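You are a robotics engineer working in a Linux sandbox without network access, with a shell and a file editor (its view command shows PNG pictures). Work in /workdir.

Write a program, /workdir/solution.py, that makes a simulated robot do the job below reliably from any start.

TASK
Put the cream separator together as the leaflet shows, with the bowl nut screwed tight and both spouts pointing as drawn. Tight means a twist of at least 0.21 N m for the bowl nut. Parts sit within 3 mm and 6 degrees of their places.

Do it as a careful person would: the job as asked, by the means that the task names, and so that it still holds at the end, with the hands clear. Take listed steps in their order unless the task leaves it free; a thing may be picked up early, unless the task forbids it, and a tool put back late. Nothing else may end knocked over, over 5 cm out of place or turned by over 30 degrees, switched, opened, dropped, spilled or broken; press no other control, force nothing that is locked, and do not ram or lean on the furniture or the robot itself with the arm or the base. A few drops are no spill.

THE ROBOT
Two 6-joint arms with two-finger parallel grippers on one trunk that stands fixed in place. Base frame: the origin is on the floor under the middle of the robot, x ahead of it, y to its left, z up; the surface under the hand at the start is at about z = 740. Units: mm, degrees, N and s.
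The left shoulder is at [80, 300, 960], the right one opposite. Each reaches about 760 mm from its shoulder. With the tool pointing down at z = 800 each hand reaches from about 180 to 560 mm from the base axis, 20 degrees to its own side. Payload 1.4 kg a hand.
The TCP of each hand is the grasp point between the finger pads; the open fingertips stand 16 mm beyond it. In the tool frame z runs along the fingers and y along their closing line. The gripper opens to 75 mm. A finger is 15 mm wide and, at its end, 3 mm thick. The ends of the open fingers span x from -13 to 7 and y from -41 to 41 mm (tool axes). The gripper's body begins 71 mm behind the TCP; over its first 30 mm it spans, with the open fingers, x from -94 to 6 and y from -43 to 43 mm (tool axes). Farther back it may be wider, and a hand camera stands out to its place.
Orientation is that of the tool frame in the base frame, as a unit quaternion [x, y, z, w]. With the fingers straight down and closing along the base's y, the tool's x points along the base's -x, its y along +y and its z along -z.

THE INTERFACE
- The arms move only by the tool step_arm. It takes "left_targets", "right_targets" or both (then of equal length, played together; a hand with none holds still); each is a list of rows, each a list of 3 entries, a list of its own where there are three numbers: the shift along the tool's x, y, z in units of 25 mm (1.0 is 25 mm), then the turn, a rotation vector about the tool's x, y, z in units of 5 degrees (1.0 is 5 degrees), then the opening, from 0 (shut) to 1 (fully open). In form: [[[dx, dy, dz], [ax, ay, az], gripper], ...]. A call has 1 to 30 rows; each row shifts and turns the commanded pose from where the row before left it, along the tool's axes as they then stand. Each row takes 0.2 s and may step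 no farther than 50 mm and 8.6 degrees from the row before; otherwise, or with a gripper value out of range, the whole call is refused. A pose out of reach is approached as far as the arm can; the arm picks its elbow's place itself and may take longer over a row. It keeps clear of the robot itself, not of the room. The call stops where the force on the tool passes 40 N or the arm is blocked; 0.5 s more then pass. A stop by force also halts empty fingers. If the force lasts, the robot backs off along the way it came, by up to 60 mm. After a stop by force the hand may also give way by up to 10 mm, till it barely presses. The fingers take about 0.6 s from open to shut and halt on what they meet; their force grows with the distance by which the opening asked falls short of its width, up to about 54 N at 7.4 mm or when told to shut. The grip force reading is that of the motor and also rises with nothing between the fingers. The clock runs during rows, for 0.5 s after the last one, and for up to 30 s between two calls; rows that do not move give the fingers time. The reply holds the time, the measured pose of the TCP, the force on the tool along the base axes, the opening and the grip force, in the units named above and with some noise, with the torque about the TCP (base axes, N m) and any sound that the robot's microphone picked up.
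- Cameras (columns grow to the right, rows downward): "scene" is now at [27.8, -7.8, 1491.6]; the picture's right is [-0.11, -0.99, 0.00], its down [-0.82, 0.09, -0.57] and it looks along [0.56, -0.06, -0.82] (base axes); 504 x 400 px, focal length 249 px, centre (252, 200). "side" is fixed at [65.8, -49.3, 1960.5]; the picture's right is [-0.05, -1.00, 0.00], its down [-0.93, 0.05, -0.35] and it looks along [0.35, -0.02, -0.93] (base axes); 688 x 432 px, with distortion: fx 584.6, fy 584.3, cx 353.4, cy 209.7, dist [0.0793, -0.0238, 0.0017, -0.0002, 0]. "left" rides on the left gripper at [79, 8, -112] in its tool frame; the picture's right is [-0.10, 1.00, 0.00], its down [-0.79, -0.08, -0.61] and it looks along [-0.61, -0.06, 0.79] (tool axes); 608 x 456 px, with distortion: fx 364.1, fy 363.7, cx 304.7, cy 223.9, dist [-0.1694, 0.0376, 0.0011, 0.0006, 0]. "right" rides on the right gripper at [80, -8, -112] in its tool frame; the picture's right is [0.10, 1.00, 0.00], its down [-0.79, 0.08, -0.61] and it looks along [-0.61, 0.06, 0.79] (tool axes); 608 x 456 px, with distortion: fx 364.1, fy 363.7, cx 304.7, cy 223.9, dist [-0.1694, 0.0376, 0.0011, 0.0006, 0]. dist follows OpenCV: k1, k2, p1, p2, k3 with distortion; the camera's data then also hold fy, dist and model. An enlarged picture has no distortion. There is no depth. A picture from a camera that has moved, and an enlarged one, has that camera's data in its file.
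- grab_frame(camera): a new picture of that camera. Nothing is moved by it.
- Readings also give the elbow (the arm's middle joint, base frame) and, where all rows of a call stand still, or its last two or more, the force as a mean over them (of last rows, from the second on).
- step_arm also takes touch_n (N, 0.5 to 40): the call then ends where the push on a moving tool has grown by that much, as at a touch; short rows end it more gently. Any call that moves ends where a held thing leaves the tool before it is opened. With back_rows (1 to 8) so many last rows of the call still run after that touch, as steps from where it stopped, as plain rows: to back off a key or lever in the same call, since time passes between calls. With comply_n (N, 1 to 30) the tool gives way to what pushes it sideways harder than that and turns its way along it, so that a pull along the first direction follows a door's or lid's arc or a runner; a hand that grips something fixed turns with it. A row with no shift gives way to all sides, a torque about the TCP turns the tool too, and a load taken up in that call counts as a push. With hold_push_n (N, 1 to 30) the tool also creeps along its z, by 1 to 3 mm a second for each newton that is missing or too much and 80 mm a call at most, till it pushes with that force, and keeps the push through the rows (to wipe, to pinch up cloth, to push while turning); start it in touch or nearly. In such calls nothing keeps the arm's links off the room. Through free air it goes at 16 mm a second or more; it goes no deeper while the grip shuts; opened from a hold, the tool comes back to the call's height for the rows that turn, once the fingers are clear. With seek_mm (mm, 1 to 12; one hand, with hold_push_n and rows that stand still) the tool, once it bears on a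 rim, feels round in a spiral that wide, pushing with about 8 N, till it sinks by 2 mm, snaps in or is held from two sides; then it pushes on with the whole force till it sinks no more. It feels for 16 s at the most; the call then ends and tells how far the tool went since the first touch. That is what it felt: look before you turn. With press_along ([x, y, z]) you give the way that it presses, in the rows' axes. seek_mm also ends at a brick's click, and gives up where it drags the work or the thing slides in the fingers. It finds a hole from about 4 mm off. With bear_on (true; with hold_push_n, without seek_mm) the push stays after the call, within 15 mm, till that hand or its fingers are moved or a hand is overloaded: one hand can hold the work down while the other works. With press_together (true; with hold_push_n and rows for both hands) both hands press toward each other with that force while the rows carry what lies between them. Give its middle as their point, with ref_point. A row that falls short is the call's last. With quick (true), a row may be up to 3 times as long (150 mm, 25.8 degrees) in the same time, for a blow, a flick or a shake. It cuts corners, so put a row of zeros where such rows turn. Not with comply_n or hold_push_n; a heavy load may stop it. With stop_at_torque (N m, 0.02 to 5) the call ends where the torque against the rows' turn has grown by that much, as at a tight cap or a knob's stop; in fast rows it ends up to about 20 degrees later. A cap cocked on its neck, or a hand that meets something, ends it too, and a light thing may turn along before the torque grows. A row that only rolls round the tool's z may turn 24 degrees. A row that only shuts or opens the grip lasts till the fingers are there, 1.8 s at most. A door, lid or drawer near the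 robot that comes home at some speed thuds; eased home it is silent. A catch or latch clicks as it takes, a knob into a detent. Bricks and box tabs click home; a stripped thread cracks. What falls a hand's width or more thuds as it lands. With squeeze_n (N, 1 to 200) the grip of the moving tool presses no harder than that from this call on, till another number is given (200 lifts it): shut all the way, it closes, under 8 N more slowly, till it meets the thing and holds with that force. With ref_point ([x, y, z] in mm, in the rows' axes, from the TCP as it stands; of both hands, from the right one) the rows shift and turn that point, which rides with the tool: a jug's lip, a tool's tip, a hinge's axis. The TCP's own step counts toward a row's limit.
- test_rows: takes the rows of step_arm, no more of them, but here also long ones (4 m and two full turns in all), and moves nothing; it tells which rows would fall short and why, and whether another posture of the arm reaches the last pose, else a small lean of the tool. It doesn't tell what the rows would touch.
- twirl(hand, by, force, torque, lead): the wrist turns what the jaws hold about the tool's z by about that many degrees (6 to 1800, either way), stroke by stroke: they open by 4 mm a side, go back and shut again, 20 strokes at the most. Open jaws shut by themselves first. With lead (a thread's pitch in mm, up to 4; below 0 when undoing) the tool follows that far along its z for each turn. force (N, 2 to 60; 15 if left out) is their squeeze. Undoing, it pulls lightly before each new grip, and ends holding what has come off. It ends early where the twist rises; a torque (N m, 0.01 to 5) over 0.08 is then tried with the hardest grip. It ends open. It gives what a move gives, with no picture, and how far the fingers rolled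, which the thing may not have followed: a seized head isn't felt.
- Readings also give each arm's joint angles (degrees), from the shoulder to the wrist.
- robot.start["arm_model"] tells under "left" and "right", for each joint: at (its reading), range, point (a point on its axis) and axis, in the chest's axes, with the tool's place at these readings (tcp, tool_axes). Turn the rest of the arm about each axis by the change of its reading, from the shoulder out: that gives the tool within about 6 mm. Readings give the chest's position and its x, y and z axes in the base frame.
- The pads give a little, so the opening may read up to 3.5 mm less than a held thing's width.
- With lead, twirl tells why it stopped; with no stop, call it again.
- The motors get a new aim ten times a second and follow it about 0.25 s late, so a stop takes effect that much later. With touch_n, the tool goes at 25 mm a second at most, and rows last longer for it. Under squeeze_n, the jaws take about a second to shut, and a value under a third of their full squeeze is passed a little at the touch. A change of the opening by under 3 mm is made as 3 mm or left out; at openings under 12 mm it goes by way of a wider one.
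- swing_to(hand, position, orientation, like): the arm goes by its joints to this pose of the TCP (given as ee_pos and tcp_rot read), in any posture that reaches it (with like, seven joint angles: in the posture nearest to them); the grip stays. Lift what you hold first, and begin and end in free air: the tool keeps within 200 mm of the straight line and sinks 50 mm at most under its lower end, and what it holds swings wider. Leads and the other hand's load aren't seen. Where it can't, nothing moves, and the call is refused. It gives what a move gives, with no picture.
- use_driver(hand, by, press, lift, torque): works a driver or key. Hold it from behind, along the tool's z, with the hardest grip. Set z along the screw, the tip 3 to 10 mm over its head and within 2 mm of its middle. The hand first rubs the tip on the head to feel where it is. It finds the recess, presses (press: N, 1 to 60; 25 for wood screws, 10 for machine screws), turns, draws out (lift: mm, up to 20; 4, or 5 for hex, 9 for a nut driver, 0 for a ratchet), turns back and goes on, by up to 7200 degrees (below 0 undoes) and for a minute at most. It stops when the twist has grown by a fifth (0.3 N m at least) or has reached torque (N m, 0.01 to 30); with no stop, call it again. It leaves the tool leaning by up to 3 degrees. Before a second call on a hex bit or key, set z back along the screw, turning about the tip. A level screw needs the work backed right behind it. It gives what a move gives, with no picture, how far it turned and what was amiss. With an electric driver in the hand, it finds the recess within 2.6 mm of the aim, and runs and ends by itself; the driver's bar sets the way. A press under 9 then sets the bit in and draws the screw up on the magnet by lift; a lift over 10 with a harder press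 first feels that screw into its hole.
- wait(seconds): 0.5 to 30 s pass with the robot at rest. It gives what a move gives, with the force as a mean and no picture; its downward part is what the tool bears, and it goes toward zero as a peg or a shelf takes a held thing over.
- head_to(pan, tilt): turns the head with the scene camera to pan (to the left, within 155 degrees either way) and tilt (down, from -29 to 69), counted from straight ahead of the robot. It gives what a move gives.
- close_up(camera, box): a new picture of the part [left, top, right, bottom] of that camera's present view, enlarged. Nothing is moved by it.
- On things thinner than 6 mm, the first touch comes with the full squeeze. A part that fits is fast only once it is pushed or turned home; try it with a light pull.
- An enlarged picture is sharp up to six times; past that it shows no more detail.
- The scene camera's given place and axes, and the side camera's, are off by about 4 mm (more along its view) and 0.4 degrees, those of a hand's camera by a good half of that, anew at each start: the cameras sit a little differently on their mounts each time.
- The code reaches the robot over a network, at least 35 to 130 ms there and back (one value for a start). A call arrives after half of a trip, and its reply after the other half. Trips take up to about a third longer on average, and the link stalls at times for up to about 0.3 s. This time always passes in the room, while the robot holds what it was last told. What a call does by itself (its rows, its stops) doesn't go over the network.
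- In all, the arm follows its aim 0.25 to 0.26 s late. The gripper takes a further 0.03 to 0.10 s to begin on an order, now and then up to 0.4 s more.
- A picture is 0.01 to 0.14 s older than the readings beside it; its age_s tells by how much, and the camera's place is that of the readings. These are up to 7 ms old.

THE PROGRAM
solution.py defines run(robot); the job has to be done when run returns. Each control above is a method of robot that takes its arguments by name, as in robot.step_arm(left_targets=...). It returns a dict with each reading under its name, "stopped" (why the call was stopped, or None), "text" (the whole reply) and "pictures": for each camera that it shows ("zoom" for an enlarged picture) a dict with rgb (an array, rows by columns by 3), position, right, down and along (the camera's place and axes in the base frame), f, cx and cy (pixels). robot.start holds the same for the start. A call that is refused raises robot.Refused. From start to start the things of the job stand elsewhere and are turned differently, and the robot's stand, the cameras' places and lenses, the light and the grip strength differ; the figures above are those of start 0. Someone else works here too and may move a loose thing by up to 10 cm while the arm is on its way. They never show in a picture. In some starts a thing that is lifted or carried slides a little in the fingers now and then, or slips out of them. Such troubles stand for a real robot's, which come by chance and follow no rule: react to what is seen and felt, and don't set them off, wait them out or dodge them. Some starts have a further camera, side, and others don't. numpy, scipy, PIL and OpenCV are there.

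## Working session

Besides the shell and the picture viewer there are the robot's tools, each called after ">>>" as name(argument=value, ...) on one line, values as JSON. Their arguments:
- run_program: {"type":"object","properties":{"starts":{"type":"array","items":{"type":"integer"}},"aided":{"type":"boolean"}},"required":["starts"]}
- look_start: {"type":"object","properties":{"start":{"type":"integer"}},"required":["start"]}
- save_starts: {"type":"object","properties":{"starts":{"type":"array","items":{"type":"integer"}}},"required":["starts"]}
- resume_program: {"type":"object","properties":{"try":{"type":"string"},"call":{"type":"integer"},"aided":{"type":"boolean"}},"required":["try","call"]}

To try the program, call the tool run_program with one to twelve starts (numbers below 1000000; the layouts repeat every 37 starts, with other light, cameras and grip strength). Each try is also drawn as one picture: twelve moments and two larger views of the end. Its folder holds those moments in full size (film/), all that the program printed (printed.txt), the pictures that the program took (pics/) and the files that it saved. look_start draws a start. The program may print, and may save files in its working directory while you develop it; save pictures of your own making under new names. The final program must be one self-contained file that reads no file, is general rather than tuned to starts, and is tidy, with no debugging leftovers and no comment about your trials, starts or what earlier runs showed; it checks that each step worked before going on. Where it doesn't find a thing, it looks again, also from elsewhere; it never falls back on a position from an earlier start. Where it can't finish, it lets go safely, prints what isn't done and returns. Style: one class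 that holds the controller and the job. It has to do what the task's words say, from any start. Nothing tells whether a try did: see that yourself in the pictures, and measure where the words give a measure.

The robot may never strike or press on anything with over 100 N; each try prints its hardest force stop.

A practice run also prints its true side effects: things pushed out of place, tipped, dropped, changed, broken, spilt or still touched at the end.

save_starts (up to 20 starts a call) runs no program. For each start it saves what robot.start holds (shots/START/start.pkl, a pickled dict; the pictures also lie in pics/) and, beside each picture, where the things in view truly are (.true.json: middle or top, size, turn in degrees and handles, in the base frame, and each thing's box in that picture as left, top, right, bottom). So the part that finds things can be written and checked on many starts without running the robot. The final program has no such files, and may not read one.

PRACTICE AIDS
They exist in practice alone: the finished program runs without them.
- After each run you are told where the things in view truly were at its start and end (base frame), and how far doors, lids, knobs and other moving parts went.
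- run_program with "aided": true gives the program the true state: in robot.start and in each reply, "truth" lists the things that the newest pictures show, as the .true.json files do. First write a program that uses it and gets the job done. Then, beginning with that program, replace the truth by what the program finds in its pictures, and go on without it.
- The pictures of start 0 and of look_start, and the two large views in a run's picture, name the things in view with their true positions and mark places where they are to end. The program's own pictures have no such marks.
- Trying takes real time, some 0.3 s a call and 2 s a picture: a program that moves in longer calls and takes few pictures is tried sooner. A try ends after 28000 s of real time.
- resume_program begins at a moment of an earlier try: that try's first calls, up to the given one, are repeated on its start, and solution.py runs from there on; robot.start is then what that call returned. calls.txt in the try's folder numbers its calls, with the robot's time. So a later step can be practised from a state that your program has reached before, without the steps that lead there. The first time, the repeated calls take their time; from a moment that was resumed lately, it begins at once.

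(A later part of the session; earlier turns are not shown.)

```bash
cd /workdir; cat src/e_see.py src/f_find.py
```

```text
Trouble = RuntimeError


class Assembler:
    """The controller of both arms and the job."""

    def __init__(self, robot):
        cv2.setNumThreads(1)
        self.robot = robot
        self.reply = robot.start
        self.lenses = dict(robot.start["pictures"])
        self.wood, self.cache = {}, {}
        self.things, self.stack = [], []
        self.fixtures = [body("stand", np.eye(4))] + [body("shoulder", pose(SHOULDER[hand])) for hand in HANDS]
        self.base = self.first_view = None
        self.tried, self.inspected = [], []
        self.scene_error = unknown([0.4] * 3 + [4, 4, 8])
        self.arms = {}
        for hand in HANDS:
            angles = read_joints(self.reply, hand)
            self.arms[hand] = Record(
                angles=angles, command=angles.copy(), play=np.zeros(6), lash=np.zeros(6), opening=SPAN,
                zero=unknown([0.7, 0.7, 0.7, 3.5, 3.5, 3.5]), sag=unknown([0, 0.01, 0.01, 0.08, 0.2, 0.1]),
                root=unknown([0.6, 1.2, 0.1, 14, 10, 8]), mount=unknown([0.25] * 3 + [2, 2, 4]), slack=self.fresh_slack(),
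                grip=[body(kind, np.eye(4), hand=hand) for kind in ("finger+", "finger-", "palm")])

    # -------------------------------------------------------------- frames
    # Each comes with its terms: the unknowns it depends on, and their world twists.

    @staticmethod
    def fresh_slack():
        """The part of the joints' errors that changes from one posture to the next."""
        return unknown([0.08, 0.05, 0.07, 0.12, 0.15, 0.08])

    def posture(self, hand):
        arm = self.arms[hand]
        return Record(angles=arm.angles + BACKLASH * arm.lash, load=gravity(chain(hand, arm.angles)),
                      slack=arm.slack, opening=self.reply[hand + "_opening"])

    def root(self, hand):
        return pose(SHOULDER[hand]) @ nudge(self.arms[hand].root.value) @ pose(-SHOULDER[hand])

    def true_chain(self, hand, angles, load):
        """The true frames of the joints and the tool at given readings."""
        arm = self.arms[hand]
        return self.root(hand) @ chain(hand, angles + arm.zero.value + (FLEX + arm.sag.value) * load)

    def tool_frame(self, hand, posture):
        arm, frames = self.arms[hand], self.true_chain(hand, posture.angles + posture.slack.value, posture.load)
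        twists = joint_twists(frames)
        return frames[-1], [(arm.zero, twists), (arm.sag, twists * posture.load), (posture.slack, twists),
                            (arm.root, local_twists(pose(SHOULDER[hand])))]

    def camera_frame(self, view):
        if view.camera == "scene":
            left, _, right = np.linalg.svd(np.c_[view.lens["right"], view.lens["down"], view.lens["along"]])
            camera = pose(view.lens["position"], left @ right) @ nudge(self.scene_error.value + view.slack.value)
            return camera, [(self.scene_error, local_twists(camera)), (view.slack, local_twists(camera))]
        tool, terms = self.tool_frame(view.camera, view.postures[view.camera])
        mount = self.arms[view.camera].mount
        camera = tool @ MOUNT[view.camera] @ nudge(mount.value)
        return camera, terms + [(mount, local_twists(camera))]

    def thing_frame(self, view, thing):
        if not thing.hand:
            return placed(thing), []
        tool, terms = self.tool_frame(thing.hand, view.postures[thing.hand])
        slide = FINGERS.get(thing.kind, 0) * view.postures[thing.hand].opening
        return tool @ pose((0, slide, 0)) @ placed(thing), terms

    def seen_from(self, view, camera, thing):
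        """A thing's pose in the frame of a camera."""
        return inv(camera) @ self.thing_frame(view, thing)[0]

    def tool(self, hand):
        return self.tool_frame(hand, self.posture(hand))[0]

    def where(self, thing):
        return self.tool(thing.hand) @ placed(thing) if thing.hand else placed(thing)

    def believe(self, thing, place):
        """Take a thing to have a pose, as surely as its last one; a held thing turns about the finger pads."""
        if thing.hand:
            locate(thing, inv(self.tool(thing.hand)) @ place, thing.change.spread, thing.way.point)
        else:
            locate(thing, place, thing.change.spread)

    # -------------------------------------------------------------- looking

    def view_of(self, camera, lens, near=False):
        postures = {hand: self.posture(hand) for hand in HANDS}
        slack = postures[camera].slack if camera in HANDS else unknown([0.07, 0.07, 0, 0, 0, 0])
        return Record(camera=camera, lens=lens, postures=postures, slack=slack, wood=self.wood.get(camera), near=near, marks=[])

    def filtered(self, view, function, *arguments):
        """A function of a view's picture; the latest results are kept."""
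        key = (id(view), function, arguments)
        self.cache[key] = self.cache.pop(key, None) or (view, function(view.lens["rgb"], *arguments))
        if len(self.cache) > 12:
            del self.cache[next(iter(self.cache))]
        return self.cache[key][1]

    def wide_view(self, camera):
        """A whole picture; the table's wood in it is the reference for colours."""
        self.lenses[camera] = self.robot.grab_frame(camera=camera)["pictures"][camera]
        view = self.view_of(camera, self.lenses[camera])
        eye = self.camera_frame(view)[0]
        table = apply(inv(eye), grid(range(300, 700, 16), range(-500, 500, 16), [TABLE]))
        table = table[self.visible(view, eye, table)]
        if len(table) > 60 or view.wood is None:
            pixels = project(view.lens, table) if len(table) else grid(range(0, 400, 9), range(0, 150, 9))
            view.wood = self.wood[camera] = tuple(np.median(sample(tones(view.lens["rgb"], 12), pixels[None])[0], axis=0))
        return view

    def close_view(self, camera, centre, radius):
        """An enlarged picture of a ball in space."""
        lens = self.lenses[camera]
        eye = self.camera_frame(self.view_of(camera, lens))[0]
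        point = apply(inv(eye), centre)
        size = np.array(lens["rgb"].shape[1::-1])
        half = size * np.clip(radius * lens["f"] / max(point[2], 1) / size[1], 1 / 11, 0.48)
        middle = np.clip(project(lens, point), half, size - half)
        reply = self.robot.close_up(camera=camera, box=np.r_[middle - half, middle + half].round().astype(int).tolist())
        return self.view_of(camera, reply["pictures"]["zoom"], camera in HANDS)

    def table_view(self):
        """One sharp picture of the whole table, joined from enlarged pictures of the scene camera."""
        wide = self.wide_view("scene")
        lens, size = wide.lens, np.array(wide.lens["rgb"].shape[1::-1])
        corners = project(lens, apply(inv(self.camera_frame(wide)[0]), box((170, 800), (-680, 680), (TABLE, TABLE + 60))))
        low, high = np.maximum(corners.min(0), 0).astype(int), np.minimum(corners.max(0), size).astype(int)
        gain = 900 / lens["f"]
        joined = dict(lens, f=900.0, fy=900.0, dist=None, cx=float((lens["cx"] - low[0]) * gain), cy=float((lens["cy"] - low[1]) * gain))
        joined["rgb"] = np.zeros((*((high - low) * gain).astype(int)[::-1], 3), np.uint8)
        counts = np.ceil((high - low) * gain / size).astype(int)
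        tile = (high - low) / counts
        for index in grid(*map(range, counts)):
            edges = np.r_[np.maximum(low + index * tile - 3, 0), np.minimum(low + (index + 1) * tile + 3, size)]
            zoom = self.robot.close_up(camera="scene", box=edges.astype(int).tolist())["pictures"]["zoom"]
            scale = joined["f"] / zoom["f"]
            shift = [joined[c] - 0.5 - scale * (zoom[c] - 0.5) for c in ("cx", "cy")]
            cv2.warpAffine(zoom["rgb"], np.c_[scale * np.eye(2), shift], joined["rgb"].shape[1::-1], joined["rgb"],
                           cv2.INTER_LINEAR, cv2.BORDER_TRANSPARENT)
        return self.view_of("scene", joined)

    def visible(self, view, camera, points, thing=None, alone=False):
        """Which points, given in the camera's frame, can be seen; alone, only the thing itself hides any."""
        shown = in_picture(view.lens, points) | alone
        blockers = [] if alone else without(self.things + self.arms["left"].grip + self.arms["right"].grip, thing)
        if thing is not None and thing.kind not in FINGERS:
            blockers.append(thing)
        for other in blockers[::-1]:
            back = inv(self.seen_from(view, camera, other))
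            shown[shown] = ~hides(other.form, back[:3, 3], apply(back, points[shown]))
        return shown

    def edges_of(self, view, camera, thing, count, alone=False):
        """About so many points on a thing's edges, less the hidden ones."""
        relative = self.seen_from(view, camera, thing)
        middle = apply(relative, thing.form.middle)
        scale = view.lens["f"] / max(middle[2], 40)
        if not in_picture(view.lens, middle, -(thing.form.bound + 80 * alone) * scale):
            return None
        length = 2 * np.pi * np.delete(thing.form.profile[:, 0], thing.form.smooth).sum()
        points, tangents, normals = outline(thing.form, inv(relative)[:3, 3], max(length / count, 5 / scale))
        shown = self.visible(view, camera, apply(relative, points + 0.15 * normals), thing, alone)
        return Record(thing=thing, points=points[shown], tangents=tangents[shown], scale=scale) if shown.sum() >= 8 else None

    # -------------------------------------------------------------- fitting

    def match(self, view, things, reach, shift=(0, 0, 0)):
        """Note the picture's edges within a reach (mm) of the edges of the things, or of the things shifted."""
        camera = inv(pose(shift)) @ self.camera_frame(view)[0]
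        things = [thing for thing in things if thing.kind not in FINGERS or thing.hand == view.camera]
        marks = [mark for mark in (self.edges_of(view, camera, thing, 450) for thing in things) if mark]
        for mark in marks:
            mark.pixels, mark.normals = across(view.lens, self.seen_from(view, camera, mark.thing), mark.points, mark.tangents)
            span = int(max(2, reach * mark.scale))
            mark.offsets, mark.strengths = find_edges(self.filtered(view, tones), mark.pixels, mark.normals, span)
        return marks

    def refine(self, views, free, width):
        """One robust least-squares step of the free unknowns; edges count within about a width (mm)."""
        ends = np.cumsum([len(block.value) for block in free])
        columns = {id(block): slice(end - len(block.value), end) for block, end in zip(free, ends)}
        matrix = np.diag(np.concatenate([block.spread**-2.0 for block in free]))
        pull = -matrix @ np.concatenate([block.value for block in free])

        def spanned(terms):
            twists = np.zeros((6, ends[-1]))
            for block, part in terms:
                if id(block) in columns:
                    twists[:, columns[id(block)]] = part
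            return twists

        for view in views:
            camera, camera_terms = self.camera_frame(view)
            for mark in view.marks:
                place, terms = self.thing_frame(view, mark.thing)
                twists = spanned(terms + [(mark.thing.change, local_twists(place @ inv(mark.thing.offset)))]) - spanned(camera_terms)
                points = apply(inv(camera) @ place, mark.points)
                moved = ((project(view.lens, points + 0.01 * np.eye(4, 3)[:, None]) - mark.pixels) * mark.normals).sum(2)
                slope = (moved[:3] - moved[3]).T @ camera[:3, :3].T / 0.01
                misses, sigma = mark.offsets - moved[3, :, None], max(0.5, width * mark.scale)
                trust = mark.strengths / (mark.strengths + 0.12) / (1 + (misses / sigma) ** 2) ** 2
                weight = trust.max(1) / (0.5**2 + (0.1 * mark.scale) ** 2) * min(1, 40 / len(points))
                rows = np.c_[np.cross(apply(camera, points), slope), slope]
                growth = slope @ (camera[:3, :3] @ points.mean(0)) * EDGE_BIAS / mark.thing.form.bound
                weighted = rows * weight[:, None]
                weighted -= np.outer(weight * growth, growth @ weighted) / (1 + weight @ growth**2)
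                matrix += twists.T @ (rows.T @ weighted @ twists)
                pull += misses[np.arange(len(points)), trust.argmax(1)] @ weighted @ twists
        change = np.linalg.solve(matrix, pull)
        for block in free:
            block.value = block.value + change[columns[id(block)]]

    def fit(self, views, things, free=None, reach=3.0, earlier=()):
        """Fit unknowns to the things' edges in the views; unless given, the things' poses and the views' slack."""
        if free is None:
            free = [thing.change for thing in things] + [view.slack for view in views]
        for span, widths in ((reach, reach * np.array([0.7, 0.5, 0.35, 0.25])), (2, (1, 0.7, 0.5, 0.4, 0.3, 0.3))):
            for view in views:
                view.marks = self.match(view, things, span)
            for width in widths:
                self.refine([*views, *earlier], free, width)

    def likeness(self, view, thing, shifts=np.zeros((1, 3)), step=1.0):
        """How well the picture shows a thing at each shift from its pose, for shifts a step apart."""
        camera, alone = self.camera_frame(view)[0], abs(shifts).max() > 30
        relative, mark = self.seen_from(view, camera, thing), self.edges_of(view, camera, thing, 200, alone)
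        if mark is None:
            return np.zeros(len(shifts))
        shifts = np.float32(shifts @ camera[:3, :3])[:, None]
        score = np.ones(len(shifts))
        if thing.form.colour:
            skin = apply(relative, surface(thing.form, 90))
            skin = np.float32(skin[self.visible(view, camera, skin, thing, alone)])
            if len(skin) < 4:
                return np.zeros(len(shifts))
            field = self.filtered(view, colour_field, thing.form.colour, view.wood, view.near)
            score = sample(field, project(view.lens, skin + shifts)).mean(1)
            score = np.sqrt(score) * (score > 0.2)
        likely = np.flatnonzero(score)
        nx, ny = across(view.lens, relative, mark.points, mark.tangents)[1].T
        wanted = np.float32(np.c_[nx * nx - ny * ny, 2 * nx * ny]).ravel() / (len(nx) + 4)
        points = np.float32(apply(relative, mark.points))
        for start in range(0, len(likely), 400):
            field, some = self.filtered(view, edge_field, max(1, round(0.55 * step * mark.scale))), likely[start:start + 400]
            score[some] *= sample(field, project(view.lens, points + shifts[some])).reshape(len(some), -1) @ wanted
        return score

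    def novelty(self, view, thing):
        """The share of a thing's edges in a view that no known thing accounts for."""
        camera = self.camera_frame(view)[0]
        marks = [self.edges_of(view, camera, other, 2000) for other in [thing] + self.things]
        own, *known = [project(view.lens, apply(self.seen_from(view, camera, mark.thing), mark.points)) if mark else np.zeros((1, 2))
                       for mark in marks]
        return np.mean(norm(own[:, None] - np.vstack(known), axis=2).min(1) > 3 + marks[0].scale / 2) if marks[0] else 0

    # -------------------------------------------------------------- finding

    def sightings(self, view, kind, cells, reach=60):
        """Upright things of a kind within a reach of the given spots, as (likeness, thing), the best first."""
        step = 2.5 + SHAPES[kind].radius / 40
        shifts = grid(steps(reach, step), steps(reach, step), [0])
        scores = np.concatenate([self.likeness(view, body(kind, pose(cell)), shifts, step) for cell in cells])
        spots = np.concatenate([cell + shifts for cell in cells])
        for other in self.things:
            if other.kind in PARTS + ("base",) and not other.hand:
                scores[norm((spots - spot(other))[:, :2], axis=1) < other.form.radius + SHAPES[kind].radius - 8] = 0
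        found = []
        while len(found) < PARTS.count(kind) + 3 and scores.max() > 0.06:
            thing = body(kind, pose(spots[scores.argmax()]), (0, 0, 8 * (kind in POINTED), 15, 15, 0))
            scores[norm(spots - spot(thing), axis=1) < 12] = 0
            if kind in POINTED:
                self.find_heading(view, thing)
            self.fit([view], [thing], [thing.change], 4)
            found.append((self.likeness(view, thing)[0], thing))
        return sorted(found, key=lambda entry: -entry[0])

    def find_heading(self, view, thing):
        places = [pose(spot(thing), angle * UP) for angle in steps(POINTED[thing.kind], 2)]
        self.believe(thing, max(places, key=lambda place: self.likeness(view, body(thing.kind, place), step=3)[0]))

    def cells(self, kind):
        """Spots that cover the table around the base, at the height where a kind of part is kept."""
        return apply(placed(self.base), grid(range(-180, 301, 120), range(-540, 541, 120), [PERCH.get(kind, 0)]))

    def missing(self):
        return [kind for kind in SEARCH_ORDER if sum(thing.kind == kind for thing in self.things) < PARTS.count(kind)]

    def find_parts(self, view):
        for kind in self.missing():
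            for score, thing in self.sightings(view, kind, self.cells(kind)):
                if score > 0.27 and kind in self.missing() and all(norm(spot(other) - spot(thing)) > 20 for other in self.loose()):
                    self.things.append(thing)

    def loose(self):
        return [thing for thing in without(self.things, *self.stack) if thing.kind in PARTS and not thing.hand]

    def find_holders(self, view):
        """The rack under the discs and the rest under the ring."""
        spots = {kind: np.array([spot(thing) * (1, 1, 0) + TABLE * UP for thing in self.loose() if thing.kind == kind])
                 for kind in ("plug", "disc", "ring")}
        if len(spots["plug"]) and len(spots["disc"]):
            racks = [pose(spots["plug"][0], angle * UP) for angle in steps(90, 0.5)]
            rack = min(racks, key=lambda rack: norm(apply(rack, PEGS) - spots["disc"][:, None], axis=2).min(1).clip(0, 10).sum())
            self.things.append(body("rack", rack))
        for centre in spots["ring"]:
            rest = body("rest", pose(centre), (0, 0, 8, 2, 2, 0))
            self.find_heading(view, rest)
            self.things.append(rest)

    def survey(self):
        """Find the base and the parts, and calibrate the cameras and arms on them."""
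        for hand in HANDS:
            self.park(hand)
        for pan in (0, 15, -15):
            self.robot.head_to(pan=pan, tilt=58)
            view = self.table_view()
            found = self.sightings(view, "base", grid(range(300, 700, 120), range(-360, 361, 120), [TABLE]))
            if found and found[0][0] > 0.2:
                break
        else:
            raise Trouble("the base is not to be seen")
        self.base = found[0][1]
        self.things, self.stack = [self.base], [self.base]
        self.first_view = view
        self.find_parts(view)
        self.calibrate(view)
        locate(self.base, placed(self.base))
        self.find_holders(view)

    # -------------------------------------------------------------- calibrating

    def lookouts(self, hand, targets, count):
        """Postures, as unlike as can be, from which the hand's camera sees the targets; the first sees the first one."""
        options = []
        for target, turn, roll, tilt, distance in product(targets, (0, -50, 50), (0, -35, 35), (20, 35, 5), (190, 140)):
            tool = slanted(target, bearing(target - SHOULDER[hand]) + turn, tilt) @ pose(turn=roll * UP)
            tool = tool @ pose((0.4 * distance - 35, 0, -distance))
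            angles = self.solve(hand, tool)
            if angles is not None and room(angles) > 2 and angles[2] < 55 and tool[2, 3] > TABLE + 150:
                options.append(angles)
        options = np.array([angles for angles in options if self.clearance(hand, [angles], SPAN) >= 40])
        chosen = list(options[:1])
        while 0 < len(chosen) < count:
            chosen.append(options[norm((options[:, None] - chosen) / (2, 1, 1, 1, 1, 2), axis=2).min(1).argmax()])
        return chosen[:1] + sorted(chosen[1:], key=lambda angles: -abs(angles[0] - PARK[hand][0]))

    def register(self, view, groups, free, reach, earlier=()):
        """Bring a view roughly into line by seeking each group of things up to a reach from where it should appear."""
        camera, step = self.camera_frame(view)[0], min(3, reach / 9)
        shifts = grid(steps(reach, step), steps(reach, step), [0]) @ camera[:3, :3].T
        view.marks = []
        for group in groups:
            group = [thing for thing in group if reach > 40 or self.edges_of(view, camera, thing, 40)]
            scores = sum((self.likeness(view, thing, shifts, 1.3 * step) for thing in group), np.zeros(len(shifts)))
            if scores.max() > 0.1:
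                view.marks += self.match(view, group, step, shifts[scores.argmax()])
        for width in np.geomspace(reach, 0.7 * step, 8):
            self.refine([view, *earlier], free, width)

    def calibrate(self, table_view):
        """Fit the errors of the joints and the cameras, together with the places of the things."""
        views, free = [table_view], [self.scene_error] + [thing.change for thing in self.things]
        self.fit(views, self.things, free, 2)
        for hand, arm in self.arms.items():
            arm.opening = SPAN
            own, errors = [], [arm.zero, arm.sag, arm.root, arm.mount]
            for angles in self.lookouts(hand, [spot(thing) + thing.form.height / 2 * UP for thing in self.things], 11) + [PARK[hand]]:
                self.travel(hand, angles)
                view = self.wide_view(hand)
                errors.append(arm.slack)
                if not own:
                    self.register(view, [[self.base]], errors[:1], 100)
                self.register(view, [[thing] for thing in self.things], errors, 36, own)
                self.fit([view], self.things + arm.grip[:2], errors, 4, own)
                own.append(view)
            views, free = views + own, free + errors
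        for reach in (3, 1.5):
            self.fit(views, self.things + [part for arm in self.arms.values() for part in arm.grip[:2]], free, reach)
```

```bash
cd /workdir; cat src/g_move.py src/h_plan.py
```

```text
    # -------------------------------------------------------------- moving

    def solve(self, hand, tool):
        """The joint readings at which the tool truly has a pose; None beyond the arm's range."""
        arm = self.arms[hand]
        angles = inverse(hand, inv(self.root(hand)) @ tool)
        if angles is None:
            return None
        angles = angles - arm.zero.value - arm.slack.value
        angles = angles - (FLEX + arm.sag.value) * gravity(chain(hand, angles))
        return angles if room(angles) > -4 else None

    def clearance(self, hand, path, opening, load=None, ignore=()):
        """For each posture, the least gap between the hand with its load and all else, up to 40 mm."""
        frames = np.array([self.true_chain(hand, angles, gravity(chain(hand, angles))) for angles in path])
        balls = hand_balls(hand, opening)
        if load is not None:
            skin = apply(placed(load), np.vstack([surface(load.form, int(5 * load.form.radius)), *load.form.blocks]))
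            balls = np.r_[balls, np.c_[skin, np.zeros(len(skin))]]
        points = np.concatenate([np.array([apply(tool, balls[:, :3]) for tool in frames[:, -1]]), frames[:, 3:4, :3, 3]], 1)
        radii = np.tile(np.r_[balls[:, 3], 45], (len(path), 1))
        gaps = np.minimum(np.where(radii > 5, points[..., 2] - radii - TABLE, 40), 40)
        for thing in without(self.things + self.fixtures, *ignore):
            if not thing.hand:
                local = apply(inv(placed(thing)), points)
                near = norm(local - thing.form.middle, axis=2) < thing.form.bound + radii + gaps
                if near.any():
                    gaps[near] = np.minimum(gaps[near], distance(thing.form, local[near]) - radii[near])
        return gaps.min(1)

    def rows(self, hand, path):
        """The rows that lead the command through joint postures, none of them too long."""
        rows, last = [], forward(hand, self.arms[hand].command)
        for tool in (forward(hand, angles) for angles in path):
            count = int(max(norm((tool - last)[:3, 3]) / 48, norm(rotvec(inv(last) @ tool)) / 8.4)) + 1
            for between in [blend(last, tool, (i + 1) / count) for i in range(count)]:
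                step, last = inv(last) @ between, between
                rows.append([(step[:3, 3] / 25).tolist(), (rotvec(step) / 5).tolist(), self.arms[hand].opening / SPAN])
        return rows

    def send(self, hand, path, **options):
        """Command joint postures in turn. A stop on the way is a trouble."""
        arm = self.arms[hand]
        rows, before, start = self.rows(hand, path), arm.command, arm.angles
        for first in range(0, len(rows), 30):
            self.reply = self.robot.step_arm(**{hand + "_targets": rows[first:first + 30]}, **options)
            if self.reply["stopped"]:
                break
        arm.angles, arm.command = read_joints(self.reply, hand), np.array(path[-1])
        self.track_friction(arm, np.diff([before, *path], axis=0), arm.angles - start)
        if self.reply["stopped"]:
            arm.command, arm.play = arm.angles.copy(), np.zeros(6)
            if "left the tool" in self.reply["stopped"]:
                self.forget(self.held(hand))
            raise Trouble(self.reply["stopped"])

    @staticmethod
    def track_friction(arm, commanded, moved):
        """Note how far the command leads each joint within its friction, and on which side its gears bear."""
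        moves = []
        for step in commanded:
            play = np.clip(arm.play + step, -STICTION, STICTION)
            moves.append(step - play + arm.play)
            arm.play = play
        moves[0] = moves[0] + moved - sum(moves)
        for move in moves:
            arm.lash = np.clip(arm.lash + move / 0.2, -1, 1)
        arm.play = np.where(abs(moves[-1]) > 0.12, np.sign(moves[-1]) * STICTION, arm.play)

    def follow(self, hand, path):
        """Move the joints by as much as a path does, taking up their friction where they reverse."""
        arm = self.arms[hand]
        origin, play, commands = arm.command - arm.play - path[0], arm.play, []
        for last, angles in zip(path, path[1:]):
            play = np.clip(play + 8 * STICTION * (angles - last), -STICTION, STICTION)
            commands.append(origin + angles + play)
        self.send(hand, commands)

    def trace(self, hand, tools):
        path = [self.solve(hand, tool) for tool in tools]
        if any(angles is None for angles in path):
            raise Trouble("a pose is out of reach")
        self.follow(hand, path)

    def line(self, hand, goal, step=8.0):
        """Move the tool straight to a pose."""
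        self.trace(hand, straight(self.tool(hand), goal, step))

    def carry(self, thing, places):
        """Move a held part through poses, the first of them its present one."""
        self.trace(thing.hand, [place @ inv(placed(thing)) for place in places])

    def settle(self, hand, goal, point, tolerance=0.7, tries=10):
        """Edge a point of the tool up to its goal, each time with the few joints that help most. Returns what is left."""
        arm, weights = self.arms[hand], np.array([1.5, 1.5, 1, 1, 1, 0.7])
        masks, spent = grid(*[(0, 1)] * 6), np.zeros(3)
        for _ in range(tries):
            tool = self.tool(hand)
            error = np.r_[rotvec(goal @ inv(tool)), apply(goal, point) - apply(tool, point)]
            if norm(error[3:5]) < tolerance and abs(error[5]) < 1.5 * tolerance and norm(error[:3]) < max(1, tolerance):
                break
            frames = chain(hand, arm.angles)
            slope = jacobian(frames, apply(frames[-1], point))
            slopes = slope * weights[:, None] * masks[:, None]
            moves = np.linalg.solve(slopes.mT @ slopes + 0.15 * np.eye(6), (slopes.mT @ (error * weights))[..., None])
            costs = (((slopes @ moves)[..., 0] - error * weights) ** 2).sum(1)
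            moves = moves[..., 0]
            move = 0.8 * moves[np.argmin(costs + (0.15 * moves**2 + 0.04 * masks + 0.08 * (moves * arm.play < 0)).sum(1))]
            self.send(hand, [arm.command + move + (move != 0) * (np.sign(move) * STICTION - arm.play)])
            spent += slope[3:] @ move - apply(self.tool(hand), point) + apply(tool, point)
            if norm(spent) > 10:
                break
        return apply(goal, point) - apply(self.tool(hand), point)

    def route(self, hand, goal):
        """A path to a posture that rises clear of everything, stepping aside at either end where something is overhead."""
        arm = self.arms[hand]

        def path(rise, *sidesteps):
            ends = [shifted(hand, end, shift) for end, shift in zip((arm.angles, goal), sidesteps)]
            return paced(hand, [arm.angles, ends[0], *(lifted(hand, end, *rise) for end in ends), ends[1], goal])

        @cache
        def cost(choice):
            gaps = self.clearance(hand, path(*choice), max(arm.opening, self.reply[hand + "_opening"]), self.held(hand))
            return len(gaps) + ((40 - gaps) ** 3).sum() / 300 + ((15 - gaps).clip(0) ** 2).sum() + 2 * norm(choice[1:], axis=1).sum()

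        choice = (RISES[0], SIDESTEPS[0], SIDESTEPS[0])
        for index, variants in ((0, RISES), (1, SIDESTEPS), (2, SIDESTEPS), (0, RISES)):
            choice = min(((*choice[:index], variant, *choice[index + 1:]) for variant in variants), key=cost)
        return path(*choice)

    def travel(self, hand, goal):
        if goal is None:
            raise Trouble("a pose is out of reach")
        arm = self.arms[hand]
        self.follow(hand, self.route(hand, goal))
        arm.slack = self.fresh_slack()
        if self.held(hand) is None:
            arm.command = arm.angles + np.clip(arm.command - arm.angles, -STICTION - 0.3, STICTION + 0.3)

    def parked(self, hand):
        return abs(self.arms[hand].angles - PARK[hand]).max() < 6

    def park(self, hand):
        if not self.parked(hand):
            self.travel(hand, PARK[hand])
        if self.arms[hand].opening > NARROW:
            self.work_fingers(hand, NARROW)

    def held(self, hand):
        return next((thing for thing in self.things if thing.hand == hand), None)

    def forget(self, thing):
        self.things, self.stack = without(self.things, thing), without(self.stack, thing)

    def work_fingers(self, hand, opening, force=200):
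        """Open or shut the fingers and wait until they stand still."""
        arm = self.arms[hand]
        arm.opening = float(opening)
        for _ in range(5):
            before = self.reply[hand + "_opening"]
            self.send(hand, [arm.command], squeeze_n=force)
            if min(abs(self.reply[hand + "_opening"] - np.array([before, opening]))) < 0.7:
                break
        return self.reply[hand + "_opening"]

    # -------------------------------------------------------------- planning

    def seat(self, kind):
        """Where the foot of the next part of a kind belongs: on the axis, drawn toward that of the topmost cup."""
        below = sum(thing.kind == kind for thing in self.stack)
        cup_offset = spot([thing for thing in self.stack if thing.form.radius > 50][-1]) - spot(self.base)
        return spot(self.base) + cup_offset * (0.7, 0.7, 0) + (HANDLING[kind].seat + 3 * below) * UP

    def amiss(self, thing):
        """The turn that would point a spout as drawn."""
        heading = thing.way.heading
        return 0 if heading is None else wrap(yaw(placed(self.base)) + heading - yaw(self.where(thing)))

    def goal(self, thing, plan, height=None):
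        """The pose in which a plan leaves a part on the stack, or the same at another height over the table."""
        foot = self.seat(thing.kind) + thing.way.drop * UP
        return pose(np.r_[foot[:2], TABLE + height] if height else foot, yaw(plan.place) * UP)

    def effort(self, hand, tools):
        """How awkward the poses are for the arm, and its postures there."""
        path = []
        for tool in tools:
            path.append(self.solve(hand, tool))
            if path[-1] is None or room(path[-1]) < 0 or path[-1][2] > 60 or spare_reach(path[-1]) < 2:
                return np.inf, path
        return max((angles[5] / 70) ** 2 + 2 * np.exp(-room(angles) / 5) + 4 * np.exp(-spare_reach(angles) / 15) for angles in path), path

    def crowding(self, path, hand, thing, least):
        """How tight the hand's room is at these postures, with its fingers open round a part."""
        gap = self.clearance(hand, path, thing.way.opening, ignore=[thing]).min()
        bulky = thing.kind in POINTED or lean(placed(thing)) > 10
        if gap < least or bulky and self.clearance(hand, path, thing.way.opening).min() < least - 4:
            return np.inf
        return 5 * np.exp((least - gap) / 6)

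    def takes(self, thing, hand, tilt, side, cramped):
        """The headings from which a hand reaches a part where it is."""
        for heading in range(-180, 180, 5 if cramped else 10):
            tool = grasp(thing.way, placed(thing), heading, tilt, side)
            shallow, slope = sunk(thing.way, tool), abs(tool[2, 1])
            if shallow < 6.5 and slope < 0.4:
                effort, path = self.effort(hand, approach(thing.way, tool, cramped))
                stale = sum((old.hand, old.side) == (hand, side) and abs(old.heading - heading) < 25 for old in self.tried)
                if effort < np.inf:
                    yield Record(cost=effort + shallow + 6 * slope + 1.5 * stale, heading=heading, path=path, tool=inv(placed(thing)) @ tool)

    def puts(self, thing, hand, tilt, side, foot, fitting):
        """The poses in which a hand can let go of a part at a foot. A toppled one may be left tipped or lying."""
        turn, safe, tips = fitting * self.amiss(thing), safe_tip(thing.form), [0]
        if not fitting and lean(placed(thing)) > 40:
            tips = [0, safe / 3, 2 * safe / 3, safe] * int(safe > 0) + [LYING.get(thing.kind, 90)]
        for tip, heading in product(tips, range(-180, 180, 10)):
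            place = tipped(thing.form, foot, heading, np.copysign(tip, tilt))
            tool = grasp(thing.way, place, heading + turn, tilt, side)
            fall = sunk(thing.way, tool)
            effort, path = self.effort(hand, delivery(thing.way, raised(tool, fall), foot, fitting))
            if tip >= 90:
                effort += 25 + 20 * abs(place[:3, 2] @ unit((foot - SHOULDER[hand]) * (1, 1, 0)) + 0.35)
            if effort < np.inf and fall < 50:
                yield Record(cost=effort + tip / 20 + fall / 5, heading=heading, path=path, place=place @ pose(turn=turn * UP))

    def options(self, thing, foot, fitting, cramped):
        """The pairs of a take and a put with the same grasp, and their costs so far."""
        way, facing = thing.way, yaw(placed(thing))
        first, last = way.tilts if fitting else (-180, 175) if lean(placed(thing)) > 40 else (-15, way.tilts[1])
        for hand, tilt, side in product(HANDS, range(first, last + 1, 5), (1, -1) if way.wall else (0,)):
            takes = list(self.takes(thing, hand, tilt, side, cramped))
            for put, take in product(self.puts(thing, hand, tilt, side, foot, fitting) if takes else (), takes):
                amiss = fitting and way.heading is not None and abs(wrap(put.heading - take.heading))
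                yield Record(cost=take.cost + put.cost + min(((tilt - 20) / 20) ** 2, 6.5) + 5 * (amiss > 0) + amiss / 30,
                             hand=hand, tilt=tilt, side=side, heading=take.heading, tool=take.tool, fitting=fitting, cramped=cramped,
                             place=put.place @ pose(turn=(facing + put.heading - take.heading) * UP), paths=(take.path, put.path))

    def best_option(self, thing, free_spot=None):
        """The best way to take a part to its seat, or else to a free spot where it can be gripped anew."""
        fitting = free_spot is None
        foot = self.seat(thing.kind) + thing.way.drop * UP if fitting else free_spot
        for cramped in (False, True):
            best, tight = Record(cost=np.inf), {}
            for option in sorted(self.options(thing, foot, fitting, cramped), key=lambda option: option.cost):
                if option.cost > best.cost - 0.5:
                    break
                for path, least in zip(option.paths, (-2 if cramped else 2, -4 if fitting else 0)):
                    if id(path) not in tight and option.cost < np.inf:
                        tight[id(path)] = self.crowding(path, option.hand, thing, least)
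                    option.cost += tight.get(id(path), 0)
                best = min(best, option, key=lambda option: option.cost)
            if best.cost < np.inf:
                return best
        return None

    def free_spots(self, thing):
        """Empty pegs for an upright disc and bare table for other parts, the handiest first."""
        if thing.kind == "disc" and lean(self.where(thing)) <= 40:
            spots = [foot for rack in self.things if rack.kind == "rack" for foot in apply(placed(rack), PEGS + PERCH["disc"] * UP)]
            others, margin = self.loose(), 5
        else:
            spots = apply(placed(self.base), grid(range(-140, 141, 40), range(-400, 401, 40), [0]))
            others, margin = without(self.things, thing), 50
        spots = [foot for foot in spots if all(
            distance(other.form, apply(inv(placed(other)), [foot + 10 * UP])) > thing.form.radius + margin for other in others)]
        return sorted(spots, key=lambda foot: norm(abs(foot[:2]) - (440, 230)) + 0.3 * norm(foot - self.where(thing)[:3, 3]))

    def plan(self, thing):
        plan, known = self.best_option(thing), placed(thing)
        for foot in [] if plan else self.free_spots(thing)[:8]:
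            self.believe(thing, pose(foot, yaw(known) * UP))
            onward = lean(known) > 40 or self.best_option(thing)
            self.believe(thing, known)
            plan = onward and self.best_option(thing, foot)
            if plan:
                break
        if not plan:
            raise Trouble("there is no way to grip it")
        return plan

    def revise(self, thing, plan):
        """Keep a plan within reach of a part that has shifted in the fingers: turn it otherwise, or set it aside."""
        others = [] if self.on_axis(thing) else [(pose(foot), False) for foot in self.free_spots(thing)[:8]]
        for (place, fitting), turn in product([(plan.place, plan.fitting)] + others, sorted(steps(180, 10), key=abs)):
            place = swung(place, place[:3, 3], turn)
            path = [self.solve(thing.hand, tool) for tool in delivery(thing.way, place @ inv(placed(thing)), place[:3, 3], fitting)]
            if all(angles is not None for angles in path) and self.clearance(thing.hand, path, thing.way.opening).min() > -9:
                plan.place, plan.fitting = place, fitting
                return

    def handiest(self, opening, variants, poses):
        """The hand and the variant whose poses are the easiest to reach and the clearest of all else."""
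        def cost(pair):
            effort, path = self.effort(pair[0], poses(pair[1]))
            return effort if effort == np.inf else effort + np.exp(-self.clearance(pair[0], path, opening) / 3).sum()

        return min(product(HANDS, variants), key=cost)
```

```bash
cd /workdir; sed -n 1,300p src/j_job.py
```

```text
    # -------------------------------------------------------------- measuring near by

    def on_axis(self, thing):
        foot = self.where(thing)[:3, 3] - spot(self.base)
        return norm(foot[:2]) < 15 and foot[2] > 95

    def near_view(self, hand, thing, margin):
        return self.close_view(hand, apply(self.where(thing), thing.form.middle), thing.form.bound + margin)

    def seek(self, views, thing, places, shifts, step):
        """Take a thing to have the pose, with one of the shifts, in which the views show it best. Returns the ranking."""
        finds = []
        for place in places:
            self.believe(thing, place)
            scores = sum(self.likeness(view, thing, shifts, step) for view in views) - 0.003 * norm(shifts, axis=1).clip(0, 30)
            finds.append((-scores.max(), len(finds), pose(shifts[scores.argmax()]) @ place))
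        self.believe(thing, min(finds)[2])
        return [place for _, _, place in sorted(finds)]

    def shown(self, views, thing, landmarks=()):
        """Fit a thing to the views. Returns how well each of them then shows it."""
        self.fit(views, [thing, *landmarks])
        return [self.likeness(view, thing)[0] for view in views]

    def confirm(self, views, thing, landmarks=(), floor=TABLE - 5):
        if max(self.shown(views, thing, landmarks)) < (0.2 if thing.hand else 0.32) or self.where(thing)[2, 3] < floor:
            self.forget(thing)
            raise Trouble("it is not where it was expected")

    def track(self, views, thing, places, shifts, step, landmarks=()):
        """Fit a thing as it is believed to lie, unless it shows clearly better in another pose."""
        score, steady = sum(self.shown(views, thing, landmarks)), dict(vars(thing))
        self.seek(views, thing, places, shifts, step)
        if sum(self.shown(views, thing, landmarks)) < 1.15 * score + 0.03:
            vars(thing).update(steady)
        self.confirm(views, thing, landmarks)

    def measure_loose(self, hand, thing):
        known = placed(thing)
        leans = lean(known) > 1
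        locate(thing, known, (2 * leans, 2 * leans, 3 * (leans or thing.kind in POINTED), 1.5, 1.5, 0.5))
        self.track([self.near_view(hand, thing, 30)], thing, [known], grid(steps(24, 2), steps(24, 2), [0]), 2.5)
        if norm(spot(thing) - known[:3, 3]) > 9:
            raise Trouble("it has been moved")

    def measure_held(self, thing, views, landmarks=()):
        """Find a part between the fingers, where it may have slid down and swung."""
        tool, known = self.tool(thing.hand), self.where(thing)
        pads, closing = apply(tool, thing.way.point), tool[:3, 1]
        level = unit(np.cross(closing, UP))
        shifts = grid(np.arange(-9, min(thing.form.height, 24) - 2, 1.5), steps(6, 1.5)) @ [np.cross(closing, level), level]
        turns = [swing * closing for swing in steps(35, 5)] + [turn * UP for turn in steps(9, 3) if turn and thing.way.wall]
        places = [pose(pads, turn) @ pose(-pads) @ known for turn in turns]
        self.track(views, thing, places, shifts, 1.5, landmarks)

    def look_at_stack(self, thing):
        """Pictures of the stack and a part, and the landmarks that correct each camera's pose in them."""
        low, high = TABLE + 90, max(self.where(part)[2, 3] + part.form.height for part in self.stack + [thing]) + 12
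        middle, radius = np.r_[spot(self.base)[:2], (low + high) / 2], max(72, (high - low) / 2 + 10, 1.3 * thing.form.bound)
        landmarks = [part for part in self.stack if part.kind not in ("ring", "disc") or part is self.stack[-1]]
        views = [self.close_view(hand, middle, radius) for hand in HANDS]
        for view in views:
            self.register(view, [landmarks], [view.slack], 16 if self.parked(view.camera) else 8)
        if thing.way.play:
            views.append(self.close_view("scene", middle - 35 * UP, radius + 35))
        self.fit(views, landmarks, reach=2)
        return views, landmarks

    def measure_fitted(self, thing):
        """Find a part along the stack's axis. Returns its offset from its seat."""
        seat, known, pointed = self.seat(thing.kind), placed(thing), thing.kind in POINTED
        lowest = -NUT_TRAVEL if thing.kind == "nut" else 0
        locate(thing, known, (2, 2, 4 * pointed, 1, 1, 3))
        views, landmarks = self.look_at_stack(thing)
        heights = np.arange(lowest + 4, TABLE + thing.way.stops[0] - seat[2], 10)
        places = [pose(seat + height * UP, (yaw(known) + turn) * UP) for height, turn in product(heights, steps(8 * pointed, 4))]
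        self.seek(views, thing, places + [known], grid(steps(3, 1.5), steps(3, 1.5), range(-5, 5)), 1.5)
        self.confirm(views, thing, landmarks, seat[2] + lowest - (2 if thing.kind == "disc" else 4))
        return spot(thing) - seat

    def measure_heading(self, spout):
        """Find where a spout in the stack points. Returns the turn that it lacks."""
        views, landmarks = self.look_at_stack(spout)
        self.seek(views, spout, [swung(placed(spout), spot(spout), turn) for turn in steps(30, 1.5)], np.zeros((1, 3)), 2)
        self.fit(views, landmarks)
        return self.amiss(spout)

    # -------------------------------------------------------------- handling

    def caught(self, thing):
        """Whether a part is so far down on the stack that it stays there if it is let go."""
        return self.on_axis(thing) and self.where(thing)[2, 3] < TABLE + thing.way.caught

    def started(self, thing):
        """Whether the nut is on its thread or the plug in its socket, where they are not to be pulled."""
        place = pose(-self.seat(thing.kind)) @ self.where(thing)
        return thing.kind in ("nut", "plug") and self.caught(thing) and lean(place) < 7 and norm(place[:2, 3]) < 3

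    def close_in(self, hand, poses, point):
        """Bring a point of the open fingers from above a part to its grasp."""
        for goal, step, tolerance in zip(poses[1:], (10, 6), (1.3, 0.8)):
            self.line(hand, goal, step)
            error = self.settle(hand, goal, point, tolerance, 6)
            if norm(error[:2]) > 4 or abs(error[2]) > 6:
                raise Trouble("the hand is held back")

    def reach(self, hand, tool, opening):
        """Bring an empty hand to a pose, with the other one out of its way."""
        self.park(OTHER[hand])
        self.arms[hand].opening = opening
        self.travel(hand, self.solve(hand, tool))

    def grip(self, thing, plan):
        hand, way = plan.hand, thing.way
        self.reach(hand, approach(way, placed(thing) @ plan.tool, plan.cramped)[0], way.opening)
        if self.on_axis(thing):
            self.measure_fitted(thing)
        else:
            self.measure_loose(hand, thing)
        self.tried.append(plan)
        self.close_in(hand, approach(way, placed(thing) @ plan.tool, plan.cramped), way.point)
        if not max(0.4, way.width - 5) < self.work_fingers(hand, 0, way.force) < way.width + 4:
            raise Trouble("the fingers missed it")
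        hold = inv(self.tool(hand)) @ placed(thing)
        hold[1, 3] -= apply(hold, way.height * UP)[1] + plan.side * way.wall
        locate(thing, hold, (2.5, 4, 2.5, 2, 1, 2) if way.wall else (1.5, 4, 1.5, 2, 1, 2), way.point).hand = hand
        if not self.started(thing):
            self.line(hand, raised(self.tool(hand), 28), 5)
            self.measure_held(thing, [self.near_view(hand, thing, 16)])

    def bring(self, thing, place):
        """Move a held part straight to a pose and let it come to rest there."""
        way = straight(self.where(thing), place, 5)
        if len(way) > 2:
            self.carry(thing, way)
        self.settle(thing.hand, place @ inv(placed(thing)), apply(placed(thing), 5 * UP), 0.8, 6)

    def align(self, thing, plan, height):
        """Bring a held part to a height over its seat, looking again until it is there."""
        if abs(self.where(thing)[2, 3] - TABLE - height) > 18 or self.where(thing)[2, 3] < TABLE + height - 3:
            self.line(thing.hand, raised(self.tool(thing.hand), TABLE + height - self.where(thing)[2, 3]), 6)
        for _ in range(3):
            self.measure_held(thing, *self.look_at_stack(thing))
            self.revise(thing, plan)
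            seen, place = self.where(thing), self.goal(thing, plan, height)
            self.bring(thing, place)
            if lean(seen) < 4 and norm((place - seen)[:2, 3]) < 8:
                return

    def lower(self, thing, place):
        """Lower a held part in short steps until it is home, turning or shifting it gently where it hangs."""
        arm, leeway = self.arms[thing.hand], 3 if thing.way.drop else 0.8 + 0.8 * thing.way.weight
        unloaded, level, push, hangs = arm.command - arm.angles - arm.play, np.inf, 0, 0
        for count in range(40):
            start, wiggle = self.where(thing), 0
            gap = (start - place)[2, 3]
            if gap < level - 1.5:
                level, push, hangs = gap, 0, 0
            if gap < leeway or hangs > (8 if thing.kind == "bottom" else 2):
                break
            step = min(gap + 1.5, np.clip(2 * count - 3, 3, 9))
            if push > 5.5:
                step, hangs = 0.7, hangs + 1
                if thing.kind == "bottom" and gap > 4.5:
                    place = swung(place, place[:3, 3], -8)
                else:
                    wiggle = min(hangs, 3) * (1.3 if thing.form.radius > 50 else 0.8)
            goal, push = raised(blend(start, raised(place, gap), 0.6), -step), push + step
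            self.carry(thing, [start, *(pose(wiggle * side) @ goal for side in WIGGLE if wiggle), goal])
        self.send(thing.hand, [arm.angles + unloaded + 0.5 * arm.play])
        return gap < leeway + 0.4

    def bear_down(self, thing, force, travel=0.0):
        """Push a held part straight down, commanding each soft joint as much farther as its share of the force takes."""
        hand, arm = thing.hand, self.arms[thing.hand]
        frames = self.true_chain(hand, arm.angles, self.posture(hand).load)
        slope = jacobian(frames, apply(frames[-1], spot(thing)))
        ahead = np.linalg.solve(slope, (0, 0, 0, 0, 0, -travel)) - force * np.degrees(slope[5]) / 1000 / STIFFNESS
        self.send(hand, np.linspace(arm.command, arm.command + ahead, 6)[1:])

    def press_home(self, plug, force):
        self.work_fingers(plug.hand, 0)
        self.bear_down(plug, 0.3 * force, self.where(plug)[2, 3] - self.seat("plug")[2])
        for share in (0.25, 0.25, 0.2, -0.5, -0.5):
            self.bear_down(plug, share * force)

    def withdraw(self, hand, way):
        for goal in approach(way, self.tool(hand))[1::-1]:
            if self.solve(hand, goal) is not None:
                self.line(hand, goal, 9)

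    def let_go(self, thing):
        """Open the fingers and draw the hand back to where it sees the part."""
        hand = thing.hand
        locate(thing, self.where(thing)).hand = None
        self.work_fingers(hand, thing.way.opening)
        self.withdraw(hand, thing.way)

    def set_aside(self, thing, plan):
        """Put a held part down on a free spot. Unless it is left standing there, it has to be found anew."""
        hand, hold = thing.hand, inv(placed(thing))
        self.travel(hand, self.solve(hand, raised(plan.place @ hold, 40 + sunk(thing.way, plan.place @ hold))))
        self.measure_held(thing, [self.near_view(hand, thing, 16)])
        fall = sunk(thing.way, plan.place @ inv(placed(thing)))
        self.bring(thing, raised(plan.place, fall + 18))
        self.lower(thing, raised(plan.place, fall))
        self.let_go(thing)
        locate(thing, plan.place)
        if lean(plan.place) > 1 or fall > 8:
            self.forget(thing)

    def put_on(self, thing, plan):
        """Take a held part to its seat and leave it there."""
        hand, stops = thing.hand, thing.way.stops
        if not self.on_axis(thing):
            self.travel(hand, self.solve(hand, self.goal(thing, plan, stops[0] + 10) @ inv(placed(thing))))
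        if len(stops) > 1 and self.where(thing)[2, 3] > TABLE + stops[0] - 8:
            self.align(thing, plan, stops[0])
        for _ in range(3):
            if self.started(thing):
                break
            self.align(thing, plan, stops[-1])
            if self.lower(thing, self.goal(thing, plan)):
                break
        if not self.caught(thing):
            raise Trouble("it does not go on")
        if thing.kind == "nut":
            self.sweep(hand, self.sweep_range(hand, plan.tilt)[-2], PITCH / 360)
        if thing.kind == "plug":
            self.press_home(thing, min(20 + 4 * len(self.tried), 32))
            self.centre(thing)
        elif thing.way.play and self.where(thing)[2, 3] < self.seat(thing.kind)[2] + 3:
            middle = spot(self.stack[-1] if thing.kind == "float" else self.base)
            self.bring(thing, pose(np.r_[middle[:2], self.where(thing)[2, 3]], yaw(plan.place) * UP))
            self.bear_down(thing, thing.way.weight)
        self.let_go(thing)

    def centre(self, plug):
        """The cups' plays add up, so draw first the chamber with its float and then the tank onto the base's axis, by the plug."""
        chamber, floater, tank = self.stack[-3:]
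        middle = spot(self.base) - 0.4 * floater.sway
        for count in range(7):
            self.look_at_stack(plug)
            lag, shift = (middle - [spot(chamber), spot(tank)]) * (1, 1, 0)
            if count < 5 and norm(lag) > 1.1 + 0.1 * count:
                shift += tank.way.play * unit(lag)
            elif norm(shift) < 1.2:
                return
            self.settle(plug.hand, pose(shift) @ self.tool(plug.hand), plug.way.point, 0.6, 4)

    def tuck_in(self, ring):
        """Stroke a ring that rides on the rim of the bowl's bottom inward, with the shut fingers."""
        seat = self.seat("ring")
        offset = (spot(ring) - seat) * (1, 1, 0)
        outward = unit(offset - 20 * placed(ring)[:3, 2] * (1, 1, 0))

        def poses(heading):
            track = ((31 + norm(offset), 75), (31 + norm(offset), 16), (31 + norm(offset), 4), (27, 4))
            return [slanted(seat + radius * outward + height * UP, heading, 25) @ pose((-5, 0, -16)) for radius, height in track]

        hand, heading = self.handiest(0, range(-180, 180, 10), poses)
        high, above, touch, inside = poses(heading)
        self.reach(hand, high, 0)
        self.look_at_stack(ring)
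        self.close_in(hand, (high, above), (5, 0, 16))
        for goal in (touch, inside, above, high):
            self.line(hand, goal, 3)

    def accept(self, thing):
        """Count a part as fitted if it is seen in its place; the nut is first screwed down."""
        offset, play = self.measure_fitted(thing), thing.way.play
        rim = offset[2] + min(thing.form.radius, 52) * np.radians(lean(placed(thing)))
        if thing.kind == "nut" and self.started(thing):
            self.screw_down(thing)
        elif norm(offset[:2]) < 2.5 + 1.5 * play and rim < 2.6 and abs(self.amiss(thing)) < 3:
            thing.sway = spot(thing) - spot(self.stack[-1])
            locate(thing, pose(self.seat(thing.kind), yaw(placed(thing)) * UP), (0, 0, 3 * (thing.kind in POINTED), play, play, 0))
        else:
            return False
        self.stack.append(thing)
        return True

    # -------------------------------------------------------------- the nut

    def nut_grasp(self, heading, tilt, depth=0.0):
        return grasp(HANDLING["nut"], pose(self.seat("nut") - depth * UP), heading, tilt)

    def sweep_range(self, hand, tilt):
        """The headings, first to last, through which a hand can turn the nut without a break."""
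        middle, runs = bearing(spot(self.base) - SHOULDER[hand]), [[]]
        for heading in middle - steps(100, 5):
            feasible = self.effort(hand, [self.nut_grasp(heading, tilt, depth) for depth in (13, -5)])[0] < np.inf
            runs = runs[:-1] + [runs[-1] + [heading]] if feasible else runs + [[]]
        return max(runs, key=len)

    def sweep(self, hand, end, sink=0.0):
        """Swing the hand about the stack's axis to a heading, sinking by so much for each degree."""
        start = self.tool(hand)
        angle = wrap(end - self.arms[hand].angles[0]) - wrap(bearing(start[:, 1]) - 90 - self.arms[hand].angles[0])
```

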